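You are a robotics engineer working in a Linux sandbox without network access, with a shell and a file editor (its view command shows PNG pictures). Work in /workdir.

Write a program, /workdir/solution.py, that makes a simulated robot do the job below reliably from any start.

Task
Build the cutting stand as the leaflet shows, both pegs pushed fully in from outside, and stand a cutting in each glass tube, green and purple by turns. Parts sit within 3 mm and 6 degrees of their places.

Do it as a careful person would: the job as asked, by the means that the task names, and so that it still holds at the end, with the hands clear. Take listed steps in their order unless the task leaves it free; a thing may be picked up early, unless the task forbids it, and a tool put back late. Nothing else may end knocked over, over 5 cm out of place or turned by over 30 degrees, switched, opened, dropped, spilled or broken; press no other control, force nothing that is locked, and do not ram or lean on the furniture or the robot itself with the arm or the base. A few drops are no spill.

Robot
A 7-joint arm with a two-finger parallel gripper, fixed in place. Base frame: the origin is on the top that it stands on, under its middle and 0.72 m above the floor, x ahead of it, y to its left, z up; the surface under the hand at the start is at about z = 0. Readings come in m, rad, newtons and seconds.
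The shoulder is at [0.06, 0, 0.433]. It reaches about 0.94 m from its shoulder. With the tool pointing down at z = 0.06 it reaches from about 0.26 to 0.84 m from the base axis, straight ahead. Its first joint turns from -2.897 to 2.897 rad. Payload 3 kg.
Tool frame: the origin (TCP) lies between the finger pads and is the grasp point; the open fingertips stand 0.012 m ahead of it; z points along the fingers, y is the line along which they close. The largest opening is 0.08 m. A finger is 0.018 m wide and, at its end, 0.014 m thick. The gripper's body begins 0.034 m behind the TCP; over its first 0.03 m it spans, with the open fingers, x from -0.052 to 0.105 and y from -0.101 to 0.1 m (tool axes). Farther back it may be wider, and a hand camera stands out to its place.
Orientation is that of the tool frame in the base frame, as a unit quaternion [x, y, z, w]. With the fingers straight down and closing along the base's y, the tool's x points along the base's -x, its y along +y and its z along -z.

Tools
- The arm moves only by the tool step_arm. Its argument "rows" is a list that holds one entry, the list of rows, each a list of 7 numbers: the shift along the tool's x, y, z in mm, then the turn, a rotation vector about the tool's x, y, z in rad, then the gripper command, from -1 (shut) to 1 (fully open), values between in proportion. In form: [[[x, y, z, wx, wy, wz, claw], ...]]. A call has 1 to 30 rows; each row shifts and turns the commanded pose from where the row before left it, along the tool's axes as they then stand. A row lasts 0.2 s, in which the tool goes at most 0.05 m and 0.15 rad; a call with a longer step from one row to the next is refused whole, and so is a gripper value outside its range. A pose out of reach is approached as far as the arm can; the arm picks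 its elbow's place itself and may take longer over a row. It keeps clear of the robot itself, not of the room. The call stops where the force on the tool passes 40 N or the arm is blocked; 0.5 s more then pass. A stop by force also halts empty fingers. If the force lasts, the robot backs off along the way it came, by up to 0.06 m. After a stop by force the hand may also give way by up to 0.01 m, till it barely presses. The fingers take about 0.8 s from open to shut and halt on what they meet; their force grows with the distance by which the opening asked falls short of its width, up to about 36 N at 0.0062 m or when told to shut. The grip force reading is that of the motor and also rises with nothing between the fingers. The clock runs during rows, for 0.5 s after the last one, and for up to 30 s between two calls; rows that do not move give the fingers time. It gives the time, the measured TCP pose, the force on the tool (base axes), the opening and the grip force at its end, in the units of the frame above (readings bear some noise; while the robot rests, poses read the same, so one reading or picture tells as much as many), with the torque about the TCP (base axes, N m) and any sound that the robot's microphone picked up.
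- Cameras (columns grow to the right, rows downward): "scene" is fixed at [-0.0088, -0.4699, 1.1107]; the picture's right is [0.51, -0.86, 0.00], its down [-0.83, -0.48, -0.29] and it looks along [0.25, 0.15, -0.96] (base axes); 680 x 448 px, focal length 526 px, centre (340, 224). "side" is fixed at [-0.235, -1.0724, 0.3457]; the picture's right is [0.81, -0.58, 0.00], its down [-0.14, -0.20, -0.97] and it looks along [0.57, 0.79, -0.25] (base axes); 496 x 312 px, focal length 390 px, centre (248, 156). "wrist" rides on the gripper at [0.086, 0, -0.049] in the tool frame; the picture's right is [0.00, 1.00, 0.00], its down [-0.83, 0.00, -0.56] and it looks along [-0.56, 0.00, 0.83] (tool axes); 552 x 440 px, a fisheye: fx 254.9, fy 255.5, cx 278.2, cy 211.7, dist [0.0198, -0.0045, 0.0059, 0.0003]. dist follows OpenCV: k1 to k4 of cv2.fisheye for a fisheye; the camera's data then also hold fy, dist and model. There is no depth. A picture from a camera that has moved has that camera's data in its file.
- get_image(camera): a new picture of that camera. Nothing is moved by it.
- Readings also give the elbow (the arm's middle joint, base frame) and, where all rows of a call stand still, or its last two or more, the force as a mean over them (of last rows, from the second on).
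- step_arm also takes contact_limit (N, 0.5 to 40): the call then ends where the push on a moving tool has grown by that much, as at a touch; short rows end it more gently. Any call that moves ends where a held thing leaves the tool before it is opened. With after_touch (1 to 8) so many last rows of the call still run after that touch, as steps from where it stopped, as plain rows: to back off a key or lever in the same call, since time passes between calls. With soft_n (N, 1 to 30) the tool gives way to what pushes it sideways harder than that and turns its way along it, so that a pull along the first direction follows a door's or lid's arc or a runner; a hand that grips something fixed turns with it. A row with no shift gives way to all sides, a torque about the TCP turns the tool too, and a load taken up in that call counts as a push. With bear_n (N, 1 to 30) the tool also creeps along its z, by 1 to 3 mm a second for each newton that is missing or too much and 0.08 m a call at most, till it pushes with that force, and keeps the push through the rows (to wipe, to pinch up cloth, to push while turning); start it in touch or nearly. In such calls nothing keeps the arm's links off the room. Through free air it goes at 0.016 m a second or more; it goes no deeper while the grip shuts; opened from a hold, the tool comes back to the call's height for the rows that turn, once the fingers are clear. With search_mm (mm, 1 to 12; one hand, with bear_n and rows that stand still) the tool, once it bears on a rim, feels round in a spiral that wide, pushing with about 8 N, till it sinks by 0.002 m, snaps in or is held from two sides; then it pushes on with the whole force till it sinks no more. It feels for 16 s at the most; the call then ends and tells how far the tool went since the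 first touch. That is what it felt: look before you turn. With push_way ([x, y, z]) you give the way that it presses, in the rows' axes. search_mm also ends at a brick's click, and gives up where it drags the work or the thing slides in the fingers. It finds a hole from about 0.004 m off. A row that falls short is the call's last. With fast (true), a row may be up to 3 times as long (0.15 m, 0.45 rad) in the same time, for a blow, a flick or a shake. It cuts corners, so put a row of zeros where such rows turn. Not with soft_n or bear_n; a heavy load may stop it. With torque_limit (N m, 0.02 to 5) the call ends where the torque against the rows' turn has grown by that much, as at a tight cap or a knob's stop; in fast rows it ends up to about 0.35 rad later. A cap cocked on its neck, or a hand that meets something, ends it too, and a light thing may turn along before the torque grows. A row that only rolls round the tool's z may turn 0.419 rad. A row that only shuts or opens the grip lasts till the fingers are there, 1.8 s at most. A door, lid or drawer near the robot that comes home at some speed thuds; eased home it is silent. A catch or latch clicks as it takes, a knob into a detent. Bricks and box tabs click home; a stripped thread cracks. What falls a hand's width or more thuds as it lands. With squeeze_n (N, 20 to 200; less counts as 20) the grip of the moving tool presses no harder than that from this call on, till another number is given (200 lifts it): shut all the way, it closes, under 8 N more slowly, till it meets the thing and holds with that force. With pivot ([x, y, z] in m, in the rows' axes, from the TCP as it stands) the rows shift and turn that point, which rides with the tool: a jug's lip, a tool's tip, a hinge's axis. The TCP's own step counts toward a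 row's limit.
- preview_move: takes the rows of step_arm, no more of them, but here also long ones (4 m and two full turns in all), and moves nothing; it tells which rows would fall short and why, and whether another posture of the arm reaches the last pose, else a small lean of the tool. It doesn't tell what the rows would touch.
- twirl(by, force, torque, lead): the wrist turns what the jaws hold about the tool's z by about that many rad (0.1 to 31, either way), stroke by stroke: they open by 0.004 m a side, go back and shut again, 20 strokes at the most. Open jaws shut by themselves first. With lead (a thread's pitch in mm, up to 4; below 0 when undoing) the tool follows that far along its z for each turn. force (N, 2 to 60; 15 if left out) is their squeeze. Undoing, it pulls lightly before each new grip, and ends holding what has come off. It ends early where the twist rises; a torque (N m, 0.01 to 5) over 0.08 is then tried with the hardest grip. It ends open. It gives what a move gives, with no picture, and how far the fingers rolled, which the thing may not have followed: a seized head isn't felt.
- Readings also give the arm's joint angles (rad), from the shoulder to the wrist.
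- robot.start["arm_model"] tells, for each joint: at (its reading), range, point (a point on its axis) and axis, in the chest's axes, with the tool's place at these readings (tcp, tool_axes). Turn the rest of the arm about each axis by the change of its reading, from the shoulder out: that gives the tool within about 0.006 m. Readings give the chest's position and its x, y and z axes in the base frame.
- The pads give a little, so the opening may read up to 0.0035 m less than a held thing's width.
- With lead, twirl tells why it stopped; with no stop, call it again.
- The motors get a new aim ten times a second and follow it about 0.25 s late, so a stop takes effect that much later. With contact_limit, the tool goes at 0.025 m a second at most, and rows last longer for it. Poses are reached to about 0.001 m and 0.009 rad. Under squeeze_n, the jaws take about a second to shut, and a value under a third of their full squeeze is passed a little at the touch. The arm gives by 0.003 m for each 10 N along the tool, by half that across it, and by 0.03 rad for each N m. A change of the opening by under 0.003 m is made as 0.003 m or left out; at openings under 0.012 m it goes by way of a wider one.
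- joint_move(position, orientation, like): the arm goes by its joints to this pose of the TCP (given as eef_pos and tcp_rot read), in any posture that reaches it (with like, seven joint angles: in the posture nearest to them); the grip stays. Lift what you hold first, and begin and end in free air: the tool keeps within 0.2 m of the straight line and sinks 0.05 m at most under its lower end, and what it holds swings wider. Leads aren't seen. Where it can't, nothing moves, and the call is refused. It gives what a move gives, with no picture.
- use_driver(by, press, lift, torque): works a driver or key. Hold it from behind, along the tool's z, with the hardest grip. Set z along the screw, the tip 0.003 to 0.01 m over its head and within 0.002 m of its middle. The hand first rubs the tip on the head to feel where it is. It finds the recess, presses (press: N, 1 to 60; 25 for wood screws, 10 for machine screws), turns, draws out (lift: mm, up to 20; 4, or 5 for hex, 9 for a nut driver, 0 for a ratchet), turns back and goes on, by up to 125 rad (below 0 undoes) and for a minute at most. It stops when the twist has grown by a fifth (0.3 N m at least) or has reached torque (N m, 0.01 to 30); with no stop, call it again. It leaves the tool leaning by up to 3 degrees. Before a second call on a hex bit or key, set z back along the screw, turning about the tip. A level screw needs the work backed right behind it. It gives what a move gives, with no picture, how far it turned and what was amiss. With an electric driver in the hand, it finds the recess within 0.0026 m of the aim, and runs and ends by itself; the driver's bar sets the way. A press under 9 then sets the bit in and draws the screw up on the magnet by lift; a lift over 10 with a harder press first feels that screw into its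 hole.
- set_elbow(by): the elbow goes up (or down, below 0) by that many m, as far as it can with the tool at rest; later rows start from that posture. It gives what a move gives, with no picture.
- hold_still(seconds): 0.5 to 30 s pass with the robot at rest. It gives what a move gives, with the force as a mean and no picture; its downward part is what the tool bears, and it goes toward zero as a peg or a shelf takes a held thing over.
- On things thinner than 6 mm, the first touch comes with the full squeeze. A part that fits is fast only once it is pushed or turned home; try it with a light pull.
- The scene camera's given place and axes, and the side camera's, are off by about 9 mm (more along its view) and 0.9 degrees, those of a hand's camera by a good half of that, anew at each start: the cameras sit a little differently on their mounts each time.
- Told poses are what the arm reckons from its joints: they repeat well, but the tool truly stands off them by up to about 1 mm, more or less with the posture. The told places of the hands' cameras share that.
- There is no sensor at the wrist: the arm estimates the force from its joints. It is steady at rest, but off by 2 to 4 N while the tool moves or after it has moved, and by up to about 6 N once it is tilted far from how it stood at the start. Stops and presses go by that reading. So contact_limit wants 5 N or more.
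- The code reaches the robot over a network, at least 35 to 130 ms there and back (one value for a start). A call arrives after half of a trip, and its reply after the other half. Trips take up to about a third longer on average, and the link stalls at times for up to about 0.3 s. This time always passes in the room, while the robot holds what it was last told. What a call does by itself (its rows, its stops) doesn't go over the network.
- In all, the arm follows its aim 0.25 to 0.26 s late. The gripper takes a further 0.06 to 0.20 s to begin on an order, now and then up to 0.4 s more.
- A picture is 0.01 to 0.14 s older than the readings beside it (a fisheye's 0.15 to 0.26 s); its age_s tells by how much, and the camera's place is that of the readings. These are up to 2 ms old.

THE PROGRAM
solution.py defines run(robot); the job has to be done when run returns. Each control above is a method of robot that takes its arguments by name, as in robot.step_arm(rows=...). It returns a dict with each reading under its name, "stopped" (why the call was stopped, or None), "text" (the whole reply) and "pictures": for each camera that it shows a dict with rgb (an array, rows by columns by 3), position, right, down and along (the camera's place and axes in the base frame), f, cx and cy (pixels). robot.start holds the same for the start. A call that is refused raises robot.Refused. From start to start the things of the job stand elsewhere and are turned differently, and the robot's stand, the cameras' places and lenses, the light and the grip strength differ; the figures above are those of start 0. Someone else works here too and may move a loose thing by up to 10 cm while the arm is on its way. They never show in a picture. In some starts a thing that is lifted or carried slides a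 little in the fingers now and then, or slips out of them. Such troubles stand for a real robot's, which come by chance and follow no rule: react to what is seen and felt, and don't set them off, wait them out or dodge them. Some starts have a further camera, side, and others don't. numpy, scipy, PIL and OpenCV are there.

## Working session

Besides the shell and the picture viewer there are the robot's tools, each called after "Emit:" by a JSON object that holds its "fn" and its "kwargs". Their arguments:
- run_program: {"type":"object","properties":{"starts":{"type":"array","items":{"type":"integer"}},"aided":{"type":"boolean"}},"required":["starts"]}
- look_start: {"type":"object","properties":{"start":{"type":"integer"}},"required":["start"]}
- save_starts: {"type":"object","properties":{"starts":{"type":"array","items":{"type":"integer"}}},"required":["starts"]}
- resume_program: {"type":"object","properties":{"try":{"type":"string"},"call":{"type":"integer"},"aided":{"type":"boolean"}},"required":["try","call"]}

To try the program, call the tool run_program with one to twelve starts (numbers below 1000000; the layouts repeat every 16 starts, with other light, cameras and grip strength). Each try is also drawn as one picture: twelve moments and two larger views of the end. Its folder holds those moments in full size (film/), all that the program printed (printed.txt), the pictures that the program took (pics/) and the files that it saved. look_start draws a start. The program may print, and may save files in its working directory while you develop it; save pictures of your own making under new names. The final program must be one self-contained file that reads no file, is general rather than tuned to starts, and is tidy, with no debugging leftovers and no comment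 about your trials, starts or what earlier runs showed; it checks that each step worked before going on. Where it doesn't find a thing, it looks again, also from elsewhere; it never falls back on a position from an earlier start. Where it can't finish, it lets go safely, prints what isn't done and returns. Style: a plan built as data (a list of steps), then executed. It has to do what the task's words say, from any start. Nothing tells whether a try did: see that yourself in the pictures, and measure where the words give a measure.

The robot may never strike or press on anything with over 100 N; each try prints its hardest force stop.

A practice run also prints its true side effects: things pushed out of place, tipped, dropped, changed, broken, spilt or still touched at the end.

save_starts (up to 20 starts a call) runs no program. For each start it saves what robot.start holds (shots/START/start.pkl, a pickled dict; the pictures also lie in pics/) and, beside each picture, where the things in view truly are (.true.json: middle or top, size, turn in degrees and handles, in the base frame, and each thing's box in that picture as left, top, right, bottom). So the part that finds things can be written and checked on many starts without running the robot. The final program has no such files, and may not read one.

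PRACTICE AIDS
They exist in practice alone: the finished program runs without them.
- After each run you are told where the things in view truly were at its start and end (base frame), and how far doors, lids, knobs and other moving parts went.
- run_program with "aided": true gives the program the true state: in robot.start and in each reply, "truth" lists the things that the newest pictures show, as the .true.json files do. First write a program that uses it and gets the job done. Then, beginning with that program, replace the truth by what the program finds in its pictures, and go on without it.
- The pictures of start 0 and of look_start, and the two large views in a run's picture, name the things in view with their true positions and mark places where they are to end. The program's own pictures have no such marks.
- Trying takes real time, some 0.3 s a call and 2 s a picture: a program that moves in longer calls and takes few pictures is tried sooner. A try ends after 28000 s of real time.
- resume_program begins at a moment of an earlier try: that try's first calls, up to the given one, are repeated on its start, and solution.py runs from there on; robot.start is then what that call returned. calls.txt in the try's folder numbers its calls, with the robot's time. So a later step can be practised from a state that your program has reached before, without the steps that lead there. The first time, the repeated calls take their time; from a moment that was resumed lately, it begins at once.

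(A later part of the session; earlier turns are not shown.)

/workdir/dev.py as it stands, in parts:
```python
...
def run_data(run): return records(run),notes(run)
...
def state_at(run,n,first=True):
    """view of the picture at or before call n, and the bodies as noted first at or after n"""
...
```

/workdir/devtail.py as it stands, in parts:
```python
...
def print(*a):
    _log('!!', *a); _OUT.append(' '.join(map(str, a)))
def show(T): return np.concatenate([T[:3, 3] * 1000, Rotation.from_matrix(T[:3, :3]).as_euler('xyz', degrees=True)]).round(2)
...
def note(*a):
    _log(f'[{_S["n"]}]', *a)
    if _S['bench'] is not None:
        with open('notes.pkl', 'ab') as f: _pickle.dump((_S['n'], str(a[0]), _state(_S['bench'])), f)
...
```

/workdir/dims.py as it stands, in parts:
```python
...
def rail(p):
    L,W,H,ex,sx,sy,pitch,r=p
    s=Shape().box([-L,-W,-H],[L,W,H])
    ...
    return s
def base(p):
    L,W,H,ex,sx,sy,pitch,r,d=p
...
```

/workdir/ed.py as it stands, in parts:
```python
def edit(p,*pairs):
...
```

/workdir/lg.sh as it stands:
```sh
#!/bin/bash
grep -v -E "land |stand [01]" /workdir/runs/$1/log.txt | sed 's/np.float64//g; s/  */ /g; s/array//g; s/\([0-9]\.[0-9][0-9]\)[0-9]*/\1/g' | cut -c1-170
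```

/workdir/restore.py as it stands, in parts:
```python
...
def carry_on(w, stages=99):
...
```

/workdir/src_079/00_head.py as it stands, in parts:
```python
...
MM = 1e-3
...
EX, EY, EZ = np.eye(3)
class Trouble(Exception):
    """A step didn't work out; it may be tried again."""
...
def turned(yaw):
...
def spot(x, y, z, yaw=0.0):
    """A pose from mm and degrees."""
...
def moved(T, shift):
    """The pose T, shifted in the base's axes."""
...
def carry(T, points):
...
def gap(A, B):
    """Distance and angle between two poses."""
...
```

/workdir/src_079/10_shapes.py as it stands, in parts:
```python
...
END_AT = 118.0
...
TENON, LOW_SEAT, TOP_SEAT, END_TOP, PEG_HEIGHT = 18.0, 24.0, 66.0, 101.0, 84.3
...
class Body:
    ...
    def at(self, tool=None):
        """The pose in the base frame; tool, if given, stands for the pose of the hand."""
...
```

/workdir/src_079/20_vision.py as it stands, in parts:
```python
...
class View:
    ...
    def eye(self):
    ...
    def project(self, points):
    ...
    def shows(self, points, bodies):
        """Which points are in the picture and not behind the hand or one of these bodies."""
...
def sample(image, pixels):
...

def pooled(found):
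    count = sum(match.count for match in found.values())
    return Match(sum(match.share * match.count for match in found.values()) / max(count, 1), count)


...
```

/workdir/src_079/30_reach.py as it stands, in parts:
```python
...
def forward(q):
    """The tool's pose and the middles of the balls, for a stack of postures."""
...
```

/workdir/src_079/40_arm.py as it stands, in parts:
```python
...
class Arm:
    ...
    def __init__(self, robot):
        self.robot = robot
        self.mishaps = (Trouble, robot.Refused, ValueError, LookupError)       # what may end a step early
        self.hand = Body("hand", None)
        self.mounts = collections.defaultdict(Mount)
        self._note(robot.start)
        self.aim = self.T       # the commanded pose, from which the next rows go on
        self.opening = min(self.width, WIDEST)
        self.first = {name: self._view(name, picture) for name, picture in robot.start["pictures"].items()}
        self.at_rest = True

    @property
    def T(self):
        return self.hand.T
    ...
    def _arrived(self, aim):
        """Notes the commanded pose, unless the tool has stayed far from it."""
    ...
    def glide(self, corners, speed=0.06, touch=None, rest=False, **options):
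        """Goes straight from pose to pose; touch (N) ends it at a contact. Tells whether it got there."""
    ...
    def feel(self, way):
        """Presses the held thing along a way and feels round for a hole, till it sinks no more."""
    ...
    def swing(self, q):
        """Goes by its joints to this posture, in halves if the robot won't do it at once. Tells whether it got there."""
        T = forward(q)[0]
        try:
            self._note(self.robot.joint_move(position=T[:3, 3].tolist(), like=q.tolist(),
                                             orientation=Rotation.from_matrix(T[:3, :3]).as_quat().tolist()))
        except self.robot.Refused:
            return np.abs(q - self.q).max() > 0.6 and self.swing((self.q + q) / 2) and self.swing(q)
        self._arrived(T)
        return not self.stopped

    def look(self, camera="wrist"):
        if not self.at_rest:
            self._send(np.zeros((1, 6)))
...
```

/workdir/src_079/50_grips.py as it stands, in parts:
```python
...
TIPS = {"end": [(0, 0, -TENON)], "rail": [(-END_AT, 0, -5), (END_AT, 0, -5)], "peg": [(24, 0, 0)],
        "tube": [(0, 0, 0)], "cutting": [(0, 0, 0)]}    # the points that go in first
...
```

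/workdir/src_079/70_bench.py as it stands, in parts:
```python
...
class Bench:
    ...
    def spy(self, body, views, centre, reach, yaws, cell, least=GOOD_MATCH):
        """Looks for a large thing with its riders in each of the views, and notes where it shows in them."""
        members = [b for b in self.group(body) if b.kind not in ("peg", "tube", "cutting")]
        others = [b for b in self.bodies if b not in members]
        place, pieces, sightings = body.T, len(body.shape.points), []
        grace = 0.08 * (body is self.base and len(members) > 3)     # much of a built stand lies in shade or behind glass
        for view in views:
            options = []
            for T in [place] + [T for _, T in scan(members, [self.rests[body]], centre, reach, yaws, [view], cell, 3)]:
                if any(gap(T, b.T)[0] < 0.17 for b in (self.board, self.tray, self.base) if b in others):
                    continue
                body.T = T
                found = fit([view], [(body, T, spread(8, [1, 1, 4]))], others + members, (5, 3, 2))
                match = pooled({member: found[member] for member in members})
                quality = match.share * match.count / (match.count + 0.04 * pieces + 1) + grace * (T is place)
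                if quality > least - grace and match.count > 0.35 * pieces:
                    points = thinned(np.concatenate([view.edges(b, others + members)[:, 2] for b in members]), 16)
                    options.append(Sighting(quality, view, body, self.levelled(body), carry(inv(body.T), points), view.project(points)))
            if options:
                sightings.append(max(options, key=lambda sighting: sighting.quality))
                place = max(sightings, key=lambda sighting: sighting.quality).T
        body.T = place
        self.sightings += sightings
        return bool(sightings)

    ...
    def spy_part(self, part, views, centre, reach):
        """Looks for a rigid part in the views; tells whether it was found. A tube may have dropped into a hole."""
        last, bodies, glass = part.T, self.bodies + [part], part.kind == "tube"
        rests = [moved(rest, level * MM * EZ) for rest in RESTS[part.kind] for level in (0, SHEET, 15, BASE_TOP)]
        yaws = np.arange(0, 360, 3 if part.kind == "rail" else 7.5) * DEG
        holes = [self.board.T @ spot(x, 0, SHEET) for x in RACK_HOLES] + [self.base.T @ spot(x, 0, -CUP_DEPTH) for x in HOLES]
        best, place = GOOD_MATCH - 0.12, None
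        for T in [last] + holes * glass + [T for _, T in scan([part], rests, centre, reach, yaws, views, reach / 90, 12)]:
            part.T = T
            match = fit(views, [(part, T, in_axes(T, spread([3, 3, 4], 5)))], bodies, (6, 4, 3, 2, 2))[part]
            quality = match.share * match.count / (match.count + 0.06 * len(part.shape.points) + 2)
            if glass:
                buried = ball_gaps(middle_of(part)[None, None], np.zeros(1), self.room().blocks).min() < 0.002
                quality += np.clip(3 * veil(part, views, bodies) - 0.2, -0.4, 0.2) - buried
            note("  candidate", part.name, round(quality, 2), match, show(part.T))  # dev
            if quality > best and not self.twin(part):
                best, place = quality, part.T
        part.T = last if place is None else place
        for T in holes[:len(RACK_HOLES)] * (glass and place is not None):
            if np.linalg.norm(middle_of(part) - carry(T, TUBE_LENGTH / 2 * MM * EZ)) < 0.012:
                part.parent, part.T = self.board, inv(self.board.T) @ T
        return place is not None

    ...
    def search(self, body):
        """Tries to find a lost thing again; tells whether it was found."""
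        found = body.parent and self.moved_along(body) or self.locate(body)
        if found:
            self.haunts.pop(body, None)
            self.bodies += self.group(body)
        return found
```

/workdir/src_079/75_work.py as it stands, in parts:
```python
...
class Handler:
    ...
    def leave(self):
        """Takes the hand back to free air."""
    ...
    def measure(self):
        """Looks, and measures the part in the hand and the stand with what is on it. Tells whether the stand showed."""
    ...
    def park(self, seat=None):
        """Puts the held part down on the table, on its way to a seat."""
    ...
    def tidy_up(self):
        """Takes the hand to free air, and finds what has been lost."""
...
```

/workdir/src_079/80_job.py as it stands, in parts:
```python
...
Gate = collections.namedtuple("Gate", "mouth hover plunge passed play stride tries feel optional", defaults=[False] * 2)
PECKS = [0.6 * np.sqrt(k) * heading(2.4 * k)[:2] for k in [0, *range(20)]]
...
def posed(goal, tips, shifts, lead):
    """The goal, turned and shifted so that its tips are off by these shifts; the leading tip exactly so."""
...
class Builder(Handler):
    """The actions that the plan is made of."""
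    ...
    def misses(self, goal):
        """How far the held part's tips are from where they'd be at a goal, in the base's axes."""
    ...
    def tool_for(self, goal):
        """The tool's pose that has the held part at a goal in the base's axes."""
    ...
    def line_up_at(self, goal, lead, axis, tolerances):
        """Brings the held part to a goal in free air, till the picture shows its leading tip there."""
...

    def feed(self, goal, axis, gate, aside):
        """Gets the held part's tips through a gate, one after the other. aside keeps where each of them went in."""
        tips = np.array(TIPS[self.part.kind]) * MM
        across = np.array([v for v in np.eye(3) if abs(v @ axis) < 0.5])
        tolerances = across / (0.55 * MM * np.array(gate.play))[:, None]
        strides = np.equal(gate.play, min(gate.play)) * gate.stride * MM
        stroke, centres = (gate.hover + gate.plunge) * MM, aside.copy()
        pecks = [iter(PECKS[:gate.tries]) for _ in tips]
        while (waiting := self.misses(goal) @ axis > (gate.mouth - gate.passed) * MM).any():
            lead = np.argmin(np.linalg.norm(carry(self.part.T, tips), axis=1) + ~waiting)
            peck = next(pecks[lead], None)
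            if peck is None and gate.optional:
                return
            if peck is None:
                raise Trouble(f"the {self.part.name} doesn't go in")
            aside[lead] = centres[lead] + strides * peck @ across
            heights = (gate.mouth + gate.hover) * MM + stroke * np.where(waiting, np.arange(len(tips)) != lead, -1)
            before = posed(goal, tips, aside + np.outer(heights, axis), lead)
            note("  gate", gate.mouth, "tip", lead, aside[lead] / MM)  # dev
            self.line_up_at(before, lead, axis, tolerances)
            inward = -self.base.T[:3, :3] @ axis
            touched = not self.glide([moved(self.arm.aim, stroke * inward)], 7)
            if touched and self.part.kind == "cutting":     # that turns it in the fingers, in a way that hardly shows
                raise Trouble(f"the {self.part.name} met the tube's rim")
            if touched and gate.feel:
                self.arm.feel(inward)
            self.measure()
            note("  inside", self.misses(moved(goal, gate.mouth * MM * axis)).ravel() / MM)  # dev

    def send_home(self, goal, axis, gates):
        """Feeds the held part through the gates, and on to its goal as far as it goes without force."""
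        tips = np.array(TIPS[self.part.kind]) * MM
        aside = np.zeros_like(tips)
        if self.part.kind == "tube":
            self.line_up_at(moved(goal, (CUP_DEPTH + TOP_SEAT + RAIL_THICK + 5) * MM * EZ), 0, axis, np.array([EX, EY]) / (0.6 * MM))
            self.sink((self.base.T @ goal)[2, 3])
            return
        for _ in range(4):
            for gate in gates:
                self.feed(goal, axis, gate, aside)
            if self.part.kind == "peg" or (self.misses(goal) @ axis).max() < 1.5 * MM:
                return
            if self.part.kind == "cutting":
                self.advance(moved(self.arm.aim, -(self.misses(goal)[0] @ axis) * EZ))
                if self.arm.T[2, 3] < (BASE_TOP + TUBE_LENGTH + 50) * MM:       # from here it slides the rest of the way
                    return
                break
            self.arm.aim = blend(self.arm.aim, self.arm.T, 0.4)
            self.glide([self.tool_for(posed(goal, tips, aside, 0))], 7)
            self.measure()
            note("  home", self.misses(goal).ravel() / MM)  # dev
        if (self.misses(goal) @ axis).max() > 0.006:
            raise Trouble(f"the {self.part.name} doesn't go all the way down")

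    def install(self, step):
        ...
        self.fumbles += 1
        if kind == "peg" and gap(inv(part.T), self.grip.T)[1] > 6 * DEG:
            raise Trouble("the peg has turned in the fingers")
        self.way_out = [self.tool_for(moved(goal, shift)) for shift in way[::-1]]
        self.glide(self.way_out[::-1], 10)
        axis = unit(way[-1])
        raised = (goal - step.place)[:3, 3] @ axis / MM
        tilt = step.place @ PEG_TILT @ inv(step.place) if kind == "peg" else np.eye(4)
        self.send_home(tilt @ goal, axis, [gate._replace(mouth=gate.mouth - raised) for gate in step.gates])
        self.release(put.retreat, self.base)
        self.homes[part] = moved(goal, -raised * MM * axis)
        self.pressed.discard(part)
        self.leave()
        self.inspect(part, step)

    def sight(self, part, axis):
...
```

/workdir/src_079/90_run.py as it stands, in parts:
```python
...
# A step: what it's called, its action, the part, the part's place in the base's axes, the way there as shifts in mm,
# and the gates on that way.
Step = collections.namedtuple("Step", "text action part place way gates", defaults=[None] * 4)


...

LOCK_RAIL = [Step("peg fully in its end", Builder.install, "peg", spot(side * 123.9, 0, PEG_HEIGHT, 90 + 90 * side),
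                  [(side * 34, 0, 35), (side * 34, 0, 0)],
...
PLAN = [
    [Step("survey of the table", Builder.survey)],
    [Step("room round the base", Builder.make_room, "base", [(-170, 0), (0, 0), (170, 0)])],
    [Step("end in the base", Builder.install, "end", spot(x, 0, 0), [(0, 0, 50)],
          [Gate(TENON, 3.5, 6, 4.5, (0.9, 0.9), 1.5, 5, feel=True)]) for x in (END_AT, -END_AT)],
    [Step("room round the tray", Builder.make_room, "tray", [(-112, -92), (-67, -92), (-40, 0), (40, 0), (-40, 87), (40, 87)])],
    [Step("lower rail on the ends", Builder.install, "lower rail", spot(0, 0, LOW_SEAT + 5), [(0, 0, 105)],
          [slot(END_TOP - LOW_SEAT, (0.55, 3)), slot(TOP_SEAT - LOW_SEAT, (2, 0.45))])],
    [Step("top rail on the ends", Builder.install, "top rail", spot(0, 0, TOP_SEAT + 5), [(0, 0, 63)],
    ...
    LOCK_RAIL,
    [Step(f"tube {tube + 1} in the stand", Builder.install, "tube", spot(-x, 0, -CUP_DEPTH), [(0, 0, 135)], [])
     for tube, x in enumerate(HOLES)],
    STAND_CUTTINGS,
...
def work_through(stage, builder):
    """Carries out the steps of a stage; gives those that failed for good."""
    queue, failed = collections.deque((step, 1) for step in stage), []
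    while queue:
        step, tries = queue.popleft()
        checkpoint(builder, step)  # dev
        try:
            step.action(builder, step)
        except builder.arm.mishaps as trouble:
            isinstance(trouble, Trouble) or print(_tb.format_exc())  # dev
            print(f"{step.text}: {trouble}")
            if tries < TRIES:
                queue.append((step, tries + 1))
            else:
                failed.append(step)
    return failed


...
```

View /workdir/v/ov.png

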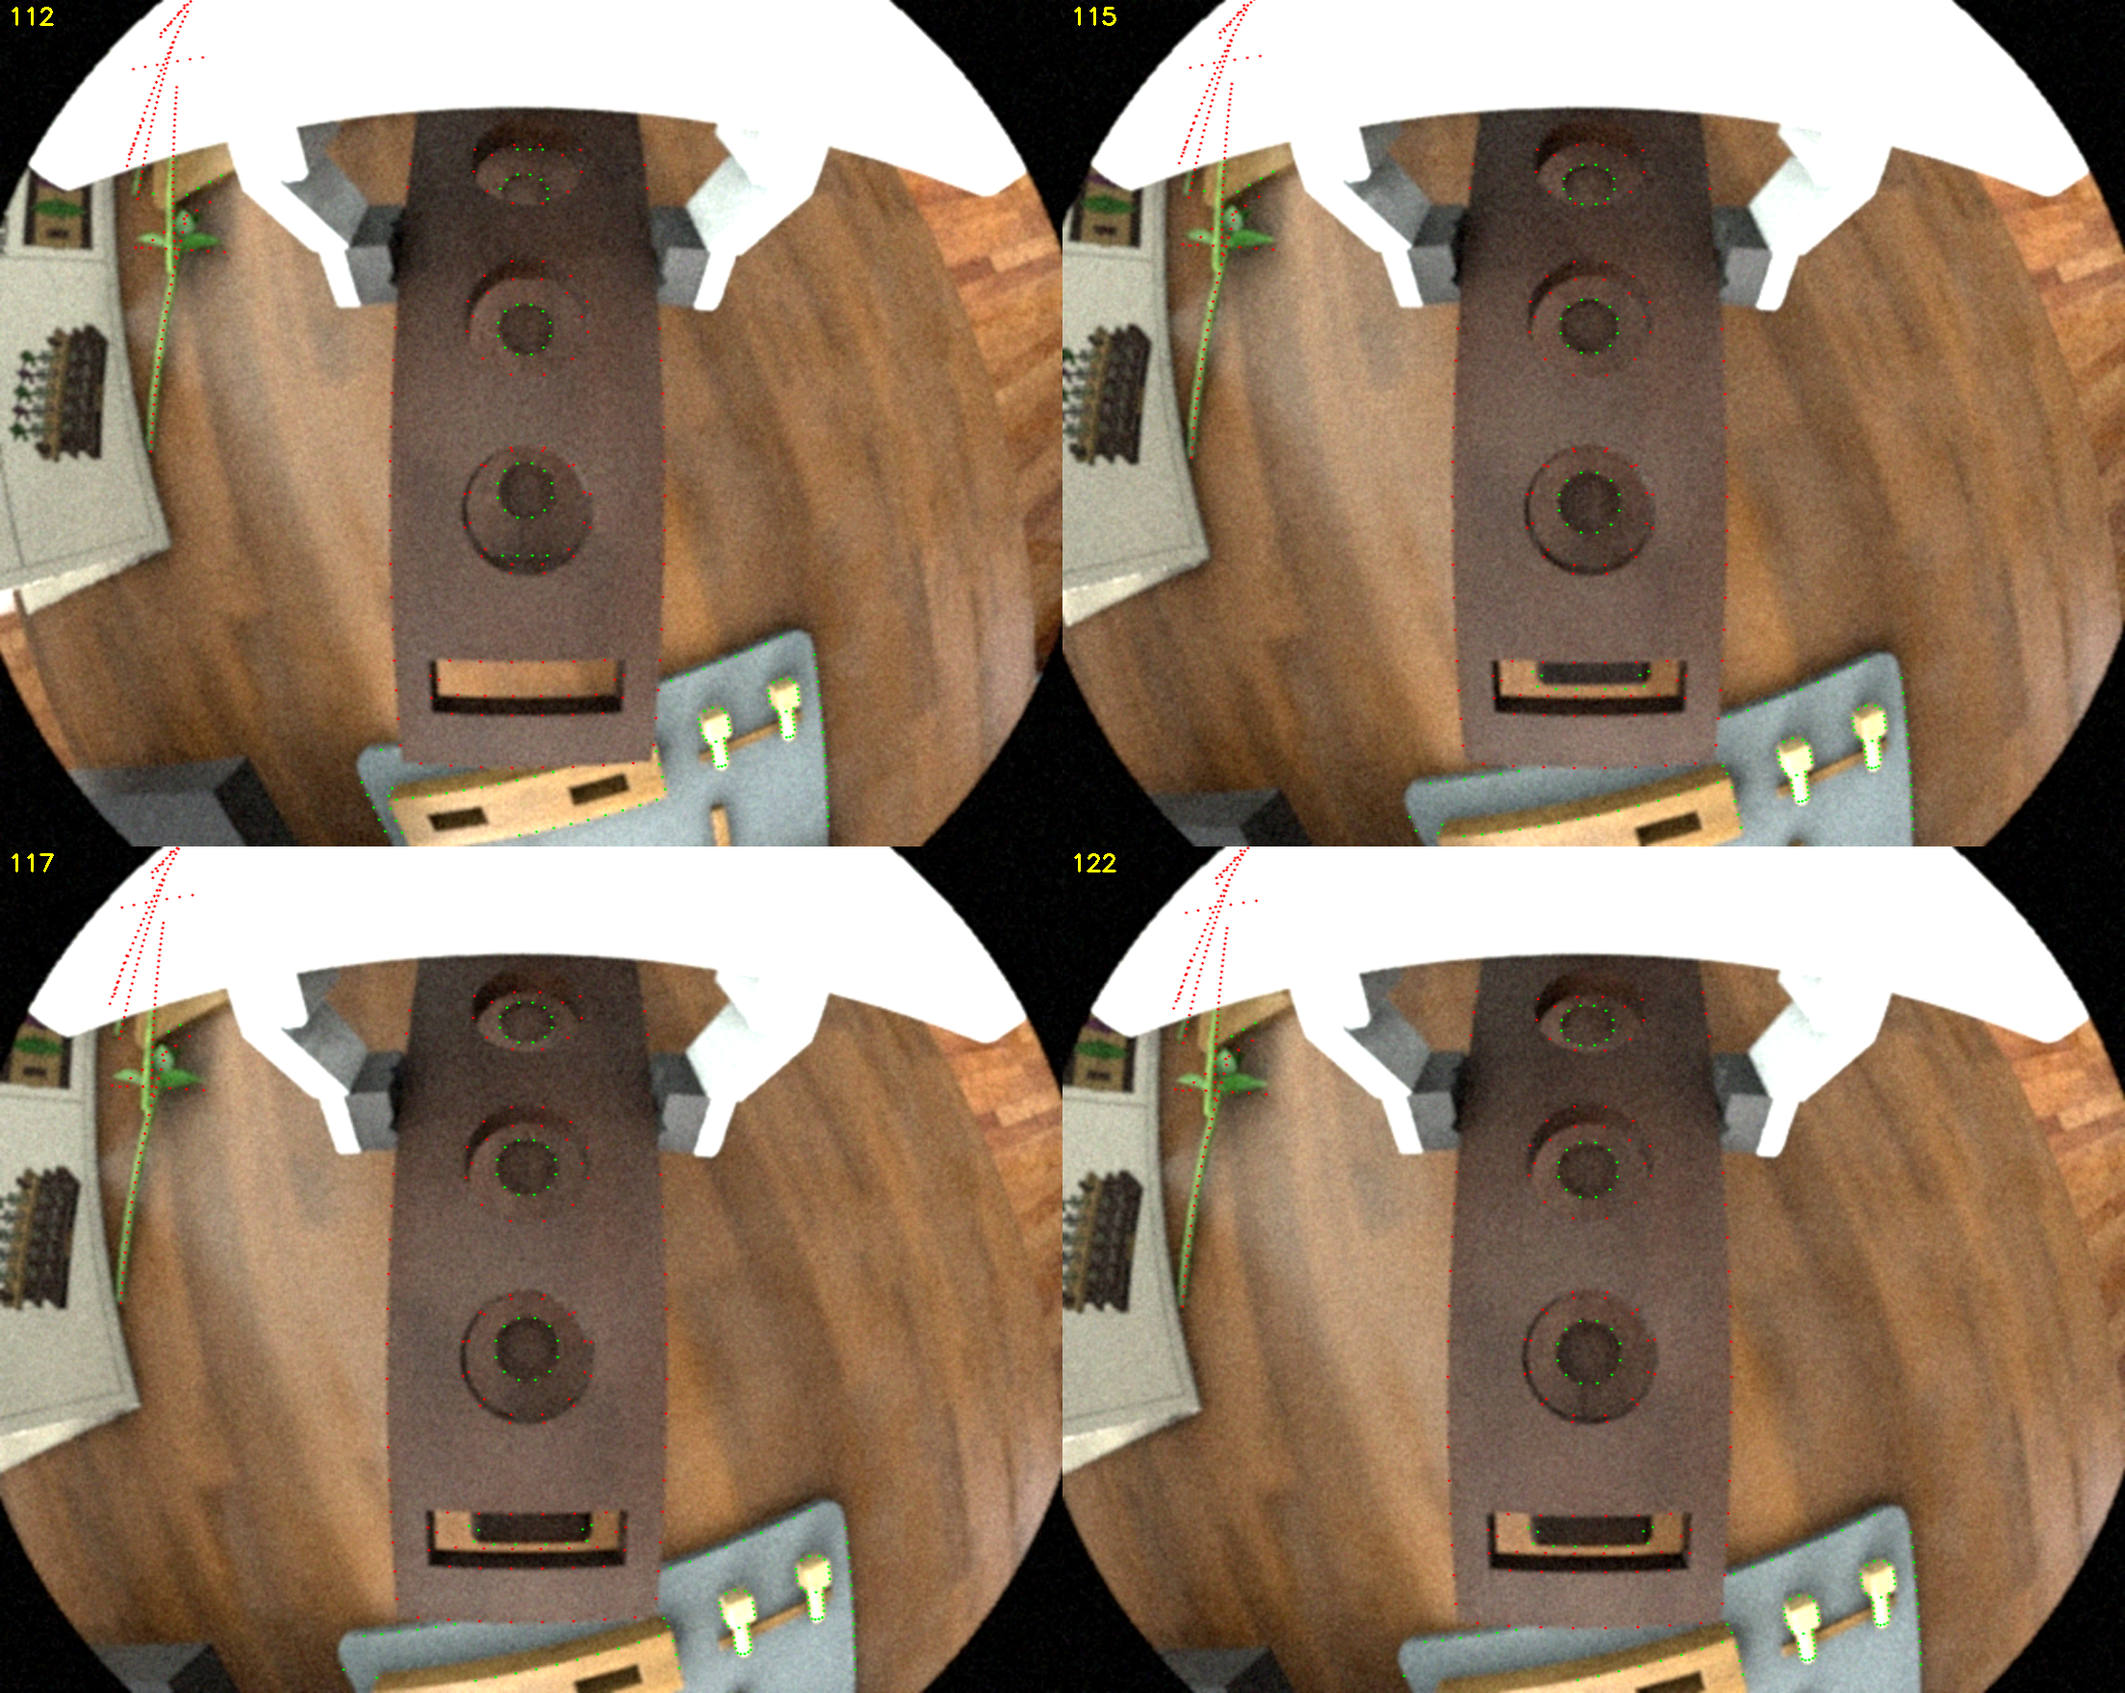

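```bash
cd /workdir && grep -H '^!!' runs/0{54,63,68,69,70,73,78,79}*/log.txt | grep -v "is built" | sed 's/runs\///; s/\/log.txt:!!//' | awk -F': ' '{split($1,a," "); k=$2; if(!((k,a[1]) in s)){s[k,a[1]]=1; r[k]=r[k]" "substr(a[1],1,3)"_"substr(a[1],10)}; c[k]++} END{for(k in c) print c[k], substr(k,1,50), "::", substr(r[k],1,130)}' | grep -v "cutting in tube\|on the ends\|fully in its\|in the stand" | sort -rn;  ./lg.sh 079_start30076 | awk -F'[][]' '$2>=150 && $2<=190' | cut -c1-100
```

```text
29 the stand is nowhere to be seen ::  068_30003 068_30009 073_30038 079_30076
22 the tube doesn't go in ::  063_20046 068_30004 073_30041 078_30028 078_30036 078_30048 079_30060
20 no free way for the arm ::  054_20023 078_30044
12 the purple cutting is hard to get at ::  054_20011 054_20013 063_20034 063_20045 068_30002 068_30011 069_30013 069_30018 070_30029 073_30027 073_30042 073_30043
12 the base has moved ::  068_30002 068_30003 068_30009 070_30028 073_30038 079_30076
10 the end can't be brought to its place ::  069_30012
9 the green cutting isn't where it was ::  063_20040 063_20042 068_30006 068_30010 069_30021 070_30026 078_30012 079_30061
8 the part in the hand was lost on the way ::  054_20013 063_20042 063_20044 068_30002 070_30028 070_30030 073_30043 079_30056
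8 the arm met something on its way ::  069_30021 073_30036 073_30038 079_30064
6 the top rail slipped out of the fingers ::  063_20041 068_30006 070_30029 070_30031 073_30036 079_30049
6 the purple cutting isn't where it was ::  063_20039 063_20044 070_30030 078_30048 079_30049 079_30050
5 the green cutting slipped out of the fingers ::  063_20034 063_20044 070_30030 078_30028 079_30056
4 the purple cutting slipped out of the fingers ::  054_20013 068_30002 073_30043
4 the green cutting doesn't show on the stand ::  054_20000 068_30007 073_30028 073_30039
4 the green cutting doesn't go all the way down ::  070_30012 078_30012 078_30044
3 the purple cutting doesn't show on the stand ::  073_30036 073_30038 078_30048
3 the purple cutting doesn't go all the way down ::  063_20042 078_30048
3 the purple cutting couldn't be reached ::  078_30048
3 the purple cutting can't be brought to its place ::  063_20044
3 the green cutting can't be brought to its place ::  054_20000 073_30039
3 no way to take the peg ::  070_30028
2 the tube slipped out of the fingers ::  068_30003 079_30049
2 the lower rail doesn't go in ::  079_30064 079_30076
2 the green cutting couldn't be reached ::  069_30022 073_30035
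2  ::  054_20023 073_30038
1 the tube doesn't sit right ::  054_20030
1 the tube couldn't be reached ::  069_30021
1 the purple cutting wasn't caught ::  069_30021
1 the purple cutting met the tube's rim ::  079_30049
1 the peg slipped out of the fingers ::  070_30028
1 the peg doesn't go in ::  070_30028
1 the lower rail slipped out of the fingers ::  063_20044
1 the hand is caught ::  073_30039
1 the green cutting met the tube's rim ::  079_30051
1 the end slipped out of the fingers ::  079_30056
1 no way to take the purple cutting ::  079_30050
1 end in the base; end in the base; room round the t ::  069_30012
[150] held 0.84 117 [-0.92 -0.07 -0.44 -0.07 9.23 0.13]
[150] before [ 0.01 -0.02 -1.21 -0.05 0.47 0.66]
[152] held 0.8 111 [-0.89 -0.12 -0.56 -0.07 9.14 0.16]
[152] inside [ 0.25 0.03 2.79 0.37 0.55 -4.62]
[152] gate 77.0 tip 0 [0. 0. 0.]
[157] held 0.8 111 [-0.94 -0.07 -0.45 -0.07 9.2 0.14]
[157] before [ 0.13 -0.49 -0.5 0.16 0.41 -1.19]
 [158] STOP row 3 touch F=[0.8, 0.3, 0.7]
[160] held 0.63 102 [-1.09 -0.09 -0.1 -0.07 8.2 0.17]
[160] inside [ 0.49 -1. -3.25 0.91 0.05 -17.28]
[160] gate 77.0 tip 0 [0. 0. 0.]
[162] held 0.76 111 [-1.22 -0.08 0.06 -0.08 7.84 0.14]
[162] before [ 0.15 -0.96 1.48 0.3 0.01 -1.82]
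[164] held 0.73 105 [-1.26 -0.05 0.09 -0.07 7.88 0.14]
[164] inside [ 0.27 -0.45 -3.23 0.6 -0.17 -15.65]
[164] gate 77.0 tip 0 [-0.24 0. 0. ]
[167] held 0.75 112 [-1.15 -0.08 0.17 -0.02 7.91 0.2 ]
[167] before [-0.14 0.41 -0.81 -0.18 0.72 0.11]
[169] held 0.77 98 [-0.82 -0.07 -0.25 -0.01 6.45 0.1 ]
[169] inside [ -0.09 0.75 -1.58 0.44 0.03 -17.43]
[169] gate 77.0 tip 0 [0.04 0. 0. ]
[172] held 0.8 110 [-0.83 -0.07 -0.33 -0.08 6.33 0.11]
[172] before [-0.16 -0.23 1.35 -0.13 -0.64 0.56]
[174] held 0.7 98 [-0.91 -0.08 0.23 -0.06 5.74 0.15]
[174] inside [ 0.29 -0.57 -2.48 0.68 -0.38 -16.1 ]
[174] gate 77.0 tip 0 [0.35 0. 0. ]
[176] held 0.76 110 [-1.05 -0.07 0.18 -0.11 5.63 0.11]
[176] before [-0.14 0.28 0.14 -0.13 -0.7 0.06]
[178] held 0.52 102 [-0.84 -0.07 -0.08 0.07 6.09 -0.1 ]
[178] inside [ 0.02 0.4 -6.15 0.18 -0.87 -14.98]
[178] gate 42.0 tip 1 [0.62 0. 0. ]
 [179] STOP row 2 touch F=[2.1, 1.2, 1.3]
[181] held 0.74 100 [-0.08 -0.1 -0.54 -0.07 3.27 0.16]
[181] before [-0.61 -0.42 22.71 0.04 -0.21 12.09]
 [182] STOP row 1 touch F=[2.2, 1.4, 1.0]
[184] held 0.77 101 [-0.18 -0.07 -0.45 -0.05 3.29 0.08]
[184] inside [-0.19 -0.48 34.96 0.61 -0.5 15.51]
[184] gate 42.0 tip 1 [0.62 0. 0. ]
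 [185] STOP row 2 touch F=[1.8, 3.0, -2.0]
[187] held 0.69 96 [-0.32 -0.1 -0.17 -0.1 2.64 0.14]
[187] before [-0.63 -0.55 20.13 -0.17 -0.14 11.88]
 [188] STOP row 1 touch F=[0.1, 1.3, -1.4]
[190] held 0.74 95 [-0.33 -0.1 -0.03 -0.09 2.6 0.16]
[190] inside [-0.28 -0.48 32.47 0.32 -0.13 15.7 ]
[190] gate 42.0 tip 1 [0.62 0.18 0. ]
```

```bash
cd /workdir && grep -n "HOLES\b.*=\|RAIL_THICK.*=\|^TIPS" -A1 src/10_shapes.py src/50_grips.py | head -20; sed -n '/^class Body/,/^def /p' src/10_shapes.py | head -50; cat > t121.py <<'E'
from dev import *
PTS=np.array([(x,y,0) for x in (-100,-60,-20,20,60,100) for y in (-14,0,14)])*MM
res=collections.defaultdict(list)
for f in sorted(glob.glob('runs/07[89]*/log.txt')):
    run=f.split('/')[1]; L,N=run_data(run); txt=open(f).read()
    import re
    for n,what,name in re.findall(r'\[(\d+)\] (recognise|search) (\w+ rail)',txt):
        v,B=state_at(run,int(n),False)
        for r in B:
            if r.kind!='rail': continue
            p=carry(r.at(),PTS)+5*MM*EZ; ok=v.shows(p,[b for b in B if b is not r])
            if ok.sum()<10: continue
            rgb=np.median(sample(v.rgb,v.project(p)),0)
            res[r.name].append((round(float(rgb.mean()/np.median(v.rgb)),2),round(float((rgb[1]-rgb[2])/(rgb[0]-rgb[2])),2)))
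for k,x in res.items(): print(k,sorted(a for a,b in x),sorted(b for a,b in x))
E
./py t121.py
```

```text
src/10_shapes.py:141:HOLES = np.arange(-2, 3) * 40.0     # mm along the stand
src/10_shapes.py:142:RACK_HOLES = np.arange(-2, 3) * 50.0
src/10_shapes.py-143-END_AT = 118.0
--
src/10_shapes.py:146:RAIL_THICK = 10.0
src/10_shapes.py-147-TUBE_LENGTH, TUBE_RADIUS = 115.0, 12.4
--
src/50_grips.py:7:TIPS = {"end": [(0, 0, -TENON)], "rail": [(-END_AT, 0, -5), (END_AT, 0, -5)], "peg": [(24, 0, 0)],
src/50_grips.py-8-        "tube": [(0, 0, 0)], "cutting": [(0, 0, 0)]}    # the points that go in first
class Body:
    """A thing with its pose T: in the base frame, or in the axes of the body that it rides on."""

    def __init__(self, name, shape, T=None, parent=None, kind=None, colour=None):
        self.name, self.shape, self.kind, self.colour = name, shape, kind or name, colour
        self.T, self.parent = np.eye(4) if T is None else T, parent

    def chain(self):
        """The body itself and all that carry it."""
        return [self] + (self.parent.chain() if self.parent else [])

    def at(self, tool=None):
        """The pose in the base frame; tool, if given, stands for the pose of the hand."""
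        if self.name == "hand" and tool is not None:
            return tool
        return self.parent.at(tool) @ self.T if self.parent else self.T

    def ride(self, parent):
        """Stays where it is, but goes with this body from now on."""
        T = self.at()
        self.parent, self.T = parent, inv(parent.at()) @ T if parent else T

    def put(self, T):
        self.T = inv(self.parent.at()) @ T if self.parent else T
lower rail [0.76, 0.77, 0.77, 0.77, 0.81, 0.81, 0.82, 0.82, 0.83, 0.83, 0.84, 0.84, 0.84, 0.85, 0.85, 0.85, 0.86, 0.86, 0.86, 0.86, 0.87, 0.87, 0.87, 0.89, 0.89, 0.9, 0.92, 0.92, 0.93, 0.93, 0.93, 0.94, 0.95, 0.95, 0.97, 1.06, 1.16, 1.16, 1.19, 1.19, 1.27, 1.92, 1.98] [0.11, 0.16, 0.18, 0.19, 0.21, 0.21, 0.26, 0.28, 0.28, 0.28, 0.29, 0.3, 0.3, 0.3, 0.3, 0.3, 0.31, 0.31, 0.31, 0.32, 0.32, 0.33, 0.33, 0.33, 0.34, 0.34, 0.34, 0.34, 0.34, 0.35, 0.35, 0.38, 0.38, 0.38, 0.38, 0.38, 0.39, 0.39, 0.39, 0.4, 0.41, 0.65, 0.66]
top rail [1.38, 1.57, 1.61, 1.63, 1.66, 1.66, 1.67, 1.68, 1.69, 1.69, 1.7, 1.7, 1.72, 1.76, 1.76, 1.77, 1.77, 1.79, 1.79, 1.79, 1.79, 1.81, 1.82, 1.84, 1.84, 1.86, 1.9, 1.91, 1.94, 1.96, 2.0, 2.0, 2.02, 2.03, 2.06, 2.07, 2.08, 2.1, 2.1, 2.13, 2.16, 2.19, 2.2, 2.32, 2.38, 2.47, 2.52, 2.55, 2.56, 2.59, 2.6, 2.79, 2.8, 2.81, 2.83, 3.33] [-5.09, -2.92, 0.54, 0.56, 0.57, 0.57, 0.58, 0.59, 0.59, 0.61, 0.61, 0.61, 0.62, 0.62, 0.62, 0.62, 0.63, 0.64, 0.64, 0.64, 0.64, 0.64, 0.65, 0.65, 0.65, 0.65, 0.65, 0.65, 0.66, 0.66, 0.66, 0.66, 0.67, 0.67, 0.67, 0.67, 0.67, 0.68, 0.68, 0.68, 0.69, 0.7, 0.71, 0.73, 0.73, 0.73, 0.74, 0.75, 0.75, 0.76, 0.76, 0.78, 0.8, 0.83, 0.84, 3.74]
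```

```bash
cd /workdir && cat > e1.py <<'E'
from ed import edit
edit('20',('''def pooled(found):''','''def paleness(rail, views):
    """Above 0 if the views show a rail of light wood there, and below 0 if a dark one."""
    points = carry(rail.at(), np.array(list(itertools.product(range(-100, 101, 40), (-14, 0, 14), [0]))) * MM)
    return np.mean([np.log((np.median(sample(view.rgb, view.project(points)).mean(-1)) + 1) / (1.42 * np.median(view.rgb) + 1))
                    for view in views])


def pooled(found):'''))
edit('70',
('''                match = pooled({member: found[member] for member in members})
                quality = match.share * match.count / (match.count + 0.04 * pieces + 1) + grace * (T is place)
''','''                # One of the riders may have slid.
                match, *fewer = (pooled({b: found[b] for b in members if b is not slid}) for slid in [None] + members[1:])
                share = max([match.share] + [rest.share - 0.05 for rest in fewer])
                quality = share * match.count / (match.count + 0.04 * pieces + 1) + grace * (T is place)
'''),
('''            note("  candidate"''','''            elif part.kind == "rail":
                quality += np.clip(paleness(part, views) * (1 if part.name == "top rail" else -1), -0.3, 0)
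            note("  candidate"'''),
('''        found = body.parent and self.moved_along''','''        if body.parent and body.parent not in self.bodies and self.search(body.parent):
            return True
        found = body.parent and self.moved_along'''))
edit('40',
('''        self.at_rest = True

    @property''','''        self.at_rest = True
        self.bumps = []         # where the tool was when the arm met something in a quick move

    @property'''),
('''        """Goes by its joints to this posture, in halves if the robot won't do it at once. Tells whether it got there."""
        T = forward(q)[0]
        try:
''','''        """Goes by its joints to this posture, in halves if need be, and slowly near a bump. Tells whether it got there."""
        way, long = forward(np.linspace(self.q, q, 12))[0], np.abs(q - self.q).max() > 0.6
        if any(np.linalg.norm(way[:, :3, 3] - bump, axis=1).min() < 0.12 for bump in self.bumps):
            if long:
                return self.swing((self.q + q) / 2) and self.swing(q)
            if not self.glide(way[3::4], touch=12) and self.stopped:
                return False
        T = way[-1]
        try:
'''),
('''return np.abs(q - self.q).max() > 0.6 and self.swing''','''return long and self.swing'''),
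('''        self._arrived(T)
        return not self.stopped
''','''        self._arrived(T)
        if self.stopped and "left the tool" not in self.stopped:
            self.bumps.append(self.T[:3, 3])
        return not self.stopped
'''))
s=open('src/80_job.py').read()
a,b=s.index('    def feed('),s.index('    def send_home(')
s=s[:a]+'''    def feed(self, goal, axis, gates, aside):
        """Gets the held part's tips through the gates, one after the other. aside keeps where each of them went in."""
        tips, start = np.array(TIPS[self.part.kind]) * MM, aside.copy()
        tries, offsets = np.zeros((len(gates), len(tips)), int), np.zeros((len(gates), len(tips), 3))
        while (outside := self.misses(goal) @ axis > [[(gate.mouth - gate.passed) * MM] for gate in gates]).any():
            index = outside.any(1).argmax()
            gate, waiting = gates[index], outside[index]
            lead = np.argmin(np.linalg.norm(carry(self.part.T, tips), axis=1) + ~waiting)
            if tries[index, lead] == gate.tries and gate.optional:
                return
            if tries[index, lead] == gate.tries:
                raise Trouble(f"the {self.part.name} doesn't go in")
            across, stroke = np.array([v for v in np.eye(3) if abs(v @ axis) < 0.5]), (gate.hover + gate.plunge) * MM
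            offsets[index, lead] = np.equal(gate.play, min(gate.play)) * gate.stride * MM * PECKS[tries[index, lead]] @ across
            tries[index, lead] += 1
            aside[:] = start + offsets.sum(0)
            heights = (gate.mouth + gate.hover) * MM + stroke * np.where(waiting, np.arange(len(tips)) != lead, -1)
            before = posed(goal, tips, aside + np.outer(heights, axis), lead)
            note("  gate", gate.mouth, "tip", lead, aside[lead] / MM)  # dev
            self.line_up_at(before, lead, axis, across / (0.55 * MM * np.array(gate.play))[:, None])
            inward = -self.base.T[:3, :3] @ axis
            touched = not self.glide([moved(self.arm.aim, stroke * inward)], 7)
            if touched and self.part.kind == "cutting":     # that turns it in the fingers, in a way that hardly shows
                raise Trouble(f"the {self.part.name} met the tube's rim")
            if touched and gate.feel:
                self.arm.feel(inward)
            self.measure()
            note("  inside", self.misses(moved(goal, gate.mouth * MM * axis)).ravel() / MM)  # dev

'''+s[b:]
open('src/80_job.py','w').write(s)
edit('80',('''            for gate in gates:
                self.feed(goal, axis, gate, aside)
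''','''            self.feed(goal, axis, gates, aside)
'''),
('''        self.send_home(tilt @ goal, axis, [gate._replace(mouth=gate.mouth - raised) for gate in step.gates])
''','''        try:
            self.send_home(tilt @ goal, axis, [gate._replace(mouth=gate.mouth - raised) for gate in step.gates])
        finally:
            if self.part and kind == "rail":    # a rail that has turned in the fingers is levelled, or it would lift the ends
                level = (self.misses(goal) @ axis).max() * axis
                self.way_out = [self.tool_for(moved(goal, shift)) for shift in (level, *way[::-1])]
'''))
edit('90',('''# and the gates on that way.
Step = collections.namedtuple("Step", "text action part place way gates", defaults=[None] * 4)
''','''# the gates on that way, and the earlier steps that are checked again if it fails.
Step = collections.namedtuple("Step", "text action part place way gates needs", defaults=[None, None, None, (), ()])
'''),
('''LOCK_RAIL = [''','''SET_ENDS = [Step("end in the base", Builder.install, "end", spot(x, 0, 0), [(0, 0, 50)],
                 [Gate(TENON, 3.5, 6, 4.5, (0.9, 0.9), 1.5, 5, feel=True)]) for x in (END_AT, -END_AT)]
LOCK_RAIL = ['''),
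('''    [Step("end in the base", Builder.install, "end", spot(x, 0, 0), [(0, 0, 50)],
          [Gate(TENON, 3.5, 6, 4.5, (0.9, 0.9), 1.5, 5, feel=True)]) for x in (END_AT, -END_AT)],
''','''    SET_ENDS,
'''),
('''(2, 0.45))])],''','''(2, 0.45))], SET_ENDS)],'''),
('''[(0, 0, 135)], [])
''','''[(0, 0, 135)])
'''),
('''                queue.append((step, tries + 1))
''','''                queue += [(earlier, 1) for earlier in step.needs] + [(step, tries + 1)]
'''))
E
./py e1.py; grep -h "STOP" runs/0[5-7]*/log.txt | sed 's/.*STOP //; s/ F=.*//; s/[0-9.]\+/N/g' | cut -c1-110 | sort | uniq -c | sort -rn | head -20; for r in 078_start30028 078_start30036 078_start30048 079_start30060; do ./lg.sh $r | grep -B9 -m1 "tube doesn't go in" | cut -c1-150; done
```

```text
   1041 row N touch
    180 row N: it sank and bears again, or is held from two sides; the commanded pose is now the measured one
     26 row N: the held thing left the tool; the commanded pose is now the measured one
      9 the held thing left the tool; the commanded pose is now the measured one
      7 the force on the tool passed its limit at N N (the readings are from after the stop); the commanded pose is no
      1 the arm was blocked (forearm on something outside); the commanded pose is now the measured one
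      1 row N: the force on the tool passed its limit at N N (the readings are from after the stop); the commanded pos
[326] take tube True ((0.8), ([ 0., 0., 102., 180., -15., -15.]))
[329] recognise tube Match(share=0.90, count=240) [ 0.17 -0.22 -0.18 0.04 -0.01 -0.02]
[332] width 0.02 squeeze 25.3 off [ 0.16 -0.61 -0.35 0.06 -0.17 0.17]
[338] held 0.79 51 [-0.1 0.25 0.05 0.02 0.23 -0.13]
[341] held 0.89 51 [-0. 0.22 0.02 0.02 0.25 -0.13]
[341] before [-0.59 0.11 1. ]
 [342] STOP row 2 touch F=[0.9, -0.1, 0.4]
[342] short 73.19
[343] short 71.40
!! tube 5 in the stand: the tube doesn't go in
[298] take tube True ((0.3), ([ 0., 0., 102., 180., 0., -30.]))
[301] recognise tube Match(share=0.82, count=348) [ 0.12 -0.52 -0.05 -0.01 0.17 -0.06]
[304] width 0.02 squeeze 24.6 off [ 0.53 -0.55 -0.25 -0.06 0.1 -0.06]
[310] held 0.73 39 [-0.68 0.24 -0.11 -0.02 -0.18 0.11]
[313] held 0.73 38 [-0.53 0.08 -0.19 -0.1 -0.2 0.11]
[313] before [-0.49 -0.14 0.54]
 [314] STOP row 2 touch F=[0.1, 0.1, 1.0]
[314] short 72.74
[315] short 70.44
!! tube 3 in the stand: the tube doesn't go in
[349] take tube True ((0.3), ([ 0., 0., 102., 180., 15., -150.]))
[353] recognise tube Match(share=0.65, count=309) [-0.2 0.13 -0.13 -0.1 0.1 -0.06]
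[356] width 0.02 squeeze 21.9 off [ 0.15 -0.03 0.24 0.19 0.17 -0.03]
[362] held 0.58 48 [-0.05 -0.27 -0.27 -0.08 -0.14 0.06]
[366] held 0.57 48 [-0.22 0.29 -0.24 0.01 -0.01 0.04]
[366] before [0.09 0.08 0.32]
 [367] STOP row 2 touch F=[0.5, -1.2, 1.0]
[367] short 73.32
[368] short 70.72
!! tube 3 in the stand: the tube doesn't go in
[322] width 0.02 squeeze 24.6 off [ 0. -0.29 -0.21 -0.08 0.01 0.06]
[328] held 0.78 51 [ 0.22 0.02 -0.1 0.02 0.01 -0.06]
[331] held 0.77 51 [ 0.16 0.03 -0.06 0.01 -0.01 -0.06]
[331] before [-0.7 0.35 -0.17]
 [332] STOP row 2 touch F=[0.6, -0.1, 2.6]
[332] short 72.72
 [333] STOP row 2: it sank and bears again, or is held from two sides; the commanded pose is now the measured one F=[1.1, 0.8, 3.3]
[333] short 29.36
[334] short 26.86
!! tube 5 in the stand: the tube doesn't go in
```

```bash
cd /workdir && cat mkres.py restore.py build.sh
```

```text
"""python mkres.py run n extra.py : dev build that restores the bench as noted at call n, then runs go(worker) of extra.py"""
import sys,pickle,base64,subprocess,glob
run,n,extra=sys.argv[1],int(sys.argv[2]),sys.argv[3]
f=open(sorted(glob.glob(f'/workdir/runs/{run}*/notes.pkl'))[0],'rb'); N=[]
while True:
    try: N.append(pickle.load(f))
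    except Exception: break
st=[x for x in N if x[0]<=n][-1]
print('state from note',st[0],st[1])
code=f'''
import base64 as _b64
_STATE=_pickle.loads(_b64.b64decode({base64.b64encode(pickle.dumps(st[2]))!r}))
'''+open('/workdir/restore.py').read()+open(extra).read()
open('/tmp/extra_res.py','w').write(code)
subprocess.run(['/workdir/build.sh','dev','/tmp/extra_res.py'])
def restore(robot):
    r = robot.hold_still(seconds=0.5)
    robot.start = dict(r); robot.start['pictures'] = {c: robot.get_image(camera=c)['pictures'][c] for c in ('wrist', 'scene')}
    arm = Arm(robot); bench = Bench(arm); w = Builder(bench)
    for k, T in _STATE['mounts'].items(): arm.mounts[k].T = T
    pool = [bench.board, bench.tray, bench.base, bench.leaflet, bench.counter] + bench.parts + bench.bodies
    by = {'hand': arm.hand, 'board': bench.board, 'tray': bench.tray, 'base': bench.base, None: None}
    every = []; bench.bodies = []
    for (name, kind, col, W, T, par), known in zip(_STATE['bodies'], _STATE['known']):
        c = [b for b in pool if b.name == name]
        if c: b = c[0]; pool.remove(b)
        else: b = Body(name, cutting_shape(), kind=kind, colour=col); bench.parts.append(b)
        b.T, b.parent = T, by[par]; every.append(b)
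        if known: bench.bodies.append(b)
        if par == 'hand': w.part = b
    arm.opening = _STATE['opening']; w.anchor = _STATE['anchor']; w.way_out = _STATE['way_out']
    if _STATE['grip']: w.grip = Grip(*_STATE['grip'])
    for k, T in _STATE['homes']: w.homes[every[k]] = T
    _S['bench'] = bench; _S['worker'] = w
    return w
def carry_on(w, stages=99):
    i, j = _STATE['step']
    for stage in ([PLAN[i][j:]] + PLAN[i + 1:])[:stages]:
        if work_through(stage, w): print('FAILED'); break
def go(w): carry_on(w)
def _run(robot):
    go(restore(robot))
def truths(robot, cams=('wrist', 'scene')):
    out = {}
    for c in cams:
        for t in robot.get_image(camera=c).get('truth', []):
            out[(t['name'], tuple(t['centre']))] = t
    return list(out.values())
#!/bin/bash
cd /workdir
if [ "$1" = final ]; then cat src/*.py | grep -v '# dev$' > solution.py; else cat src/*.py devtail.py > solution.py; fi
[ -n "$2" ] && cat $2 >> solution.py
python -c "import ast;ast.parse(open('solution.py').read())" && wc -l solution.py
```

```bash
cd /workdir && cat > x1.py <<'E'
def go(w):
    step = PLAN[4][0]
    goal = min((step.place @ turned(a) for a in (0, np.pi)), key=lambda g: gap(w.base.T @ g, w.part.at())[1])
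    w.measure()
    level = (w.misses(goal) @ EZ).max() * EZ
    w.way_out = [w.tool_for(moved(goal, shift)) for shift in (level, *(np.array(step.way) * MM)[::-1])]
    w.leave()
    print('stand', w.measure(), show(w.base.T))
    w.arm.bumps.append(np.array([.48, .15, .13]))
    w.park()
    w.tidy_up()
    print(work_through(SET_ENDS, w))
E
./py mkres.py 079_start30064 290 x1.py
```

```text
3053 solution.py
state from note 290 === step
```

Emit:
{"fn": "resume_program", "kwargs": {"try": "079_start30064", "call": 290}}

```text
start 30064: the program ran to its end; ended at 447 s after 35 calls; force stops 0; side effects: none; picture: runs/080_start30064/film.png
truly, at the start (base frame, m): cutting stand base middle [0.212, -0.216, 0.011], turned -61.0 degrees; stand end middle [0.382, 0.046, 0.067], turned -90.0 degrees; cross peg middle [0.185, 0.048, 0.015], turned 119.0 degrees; stand end middle [0.302, 0.046, 0.067], turned -90.0 degrees; cross peg middle [0.23, 0.048, 0.015], turned 119.0 degrees; lower rail middle [0.298, 0.136, 0.02], turned 0.0 degrees; top rail middle [0.298, 0.223, 0.02], turned 0.0 degrees; glass tube middle [0.215, -0.44, 0.066], turned -90.0 degrees; mint cutting middle [0.332, -0.44, 0.086], turned -90.0 degrees; glass tube middle [0.215, -0.49, 0.066], turned -90.0 degrees; inch plant cutting middle [0.436, -0.568, 0.013], turned -71.0 degrees; glass tube middle [0.215, -0.54, 0.066], turned -90.0 degrees; mint cutting middle [0.332, -0.49, 0.086], turned -90.0 degrees; glass tube middle [0.215, -0.59, 0.066], turned -90.0 degrees; inch plant cutting middle [0.24, -0.696, 0.008], turned 79.0 degrees; glass tube middle [0.215, -0.64, 0.066], turned -90.0 degrees
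truly, at the end (base frame, m): cutting stand base middle [0.289, -0.17, 0.011], turned -91.0 degrees; stand end middle [0.287, -0.288, 0.063], turned -91.0 degrees; cross peg middle [0.255, 0.036, 0.015], turned 109.0 degrees; stand end middle [0.291, -0.052, 0.063], turned -91.0 degrees; cross peg middle [0.301, 0.045, 0.015], turned 107.0 degrees; lower rail middle [0.337, 0.153, 0.02], turned 16.0 degrees; top rail middle [-0.041, -0.503, 0.005], turned -89.0 degrees; glass tube middle [0.215, -0.44, 0.066], turned -90.0 degrees; mint cutting middle [0.332, -0.44, 0.086], turned -90.0 degrees; glass tube middle [0.215, -0.49, 0.066], turned -90.0 degrees; inch plant cutting middle [0.436, -0.568, 0.013], turned -71.0 degrees; glass tube middle [0.215, -0.54, 0.066], turned -90.0 degrees; mint cutting middle [0.332, -0.49, 0.086], turned -90.0 degrees; glass tube middle [0.215, -0.59, 0.066], turned -90.0 degrees; inch plant cutting middle [0.24, -0.696, 0.008], turned 79.0 degrees; glass tube middle [0.215, -0.64, 0.066], turned -90.0 degrees
2 messages; last: stand True [ 288.61 -169.9    21.93   -0.15   -0.    -90.85] | [] real 87
```

```bash
cd /workdir && cat > x1.py <<'E'
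def go(w): carry_on(w, 1)
E
./py mkres.py 079_start30064 290 x1.py
```

```text
3042 solution.py
state from note 290 === step
```

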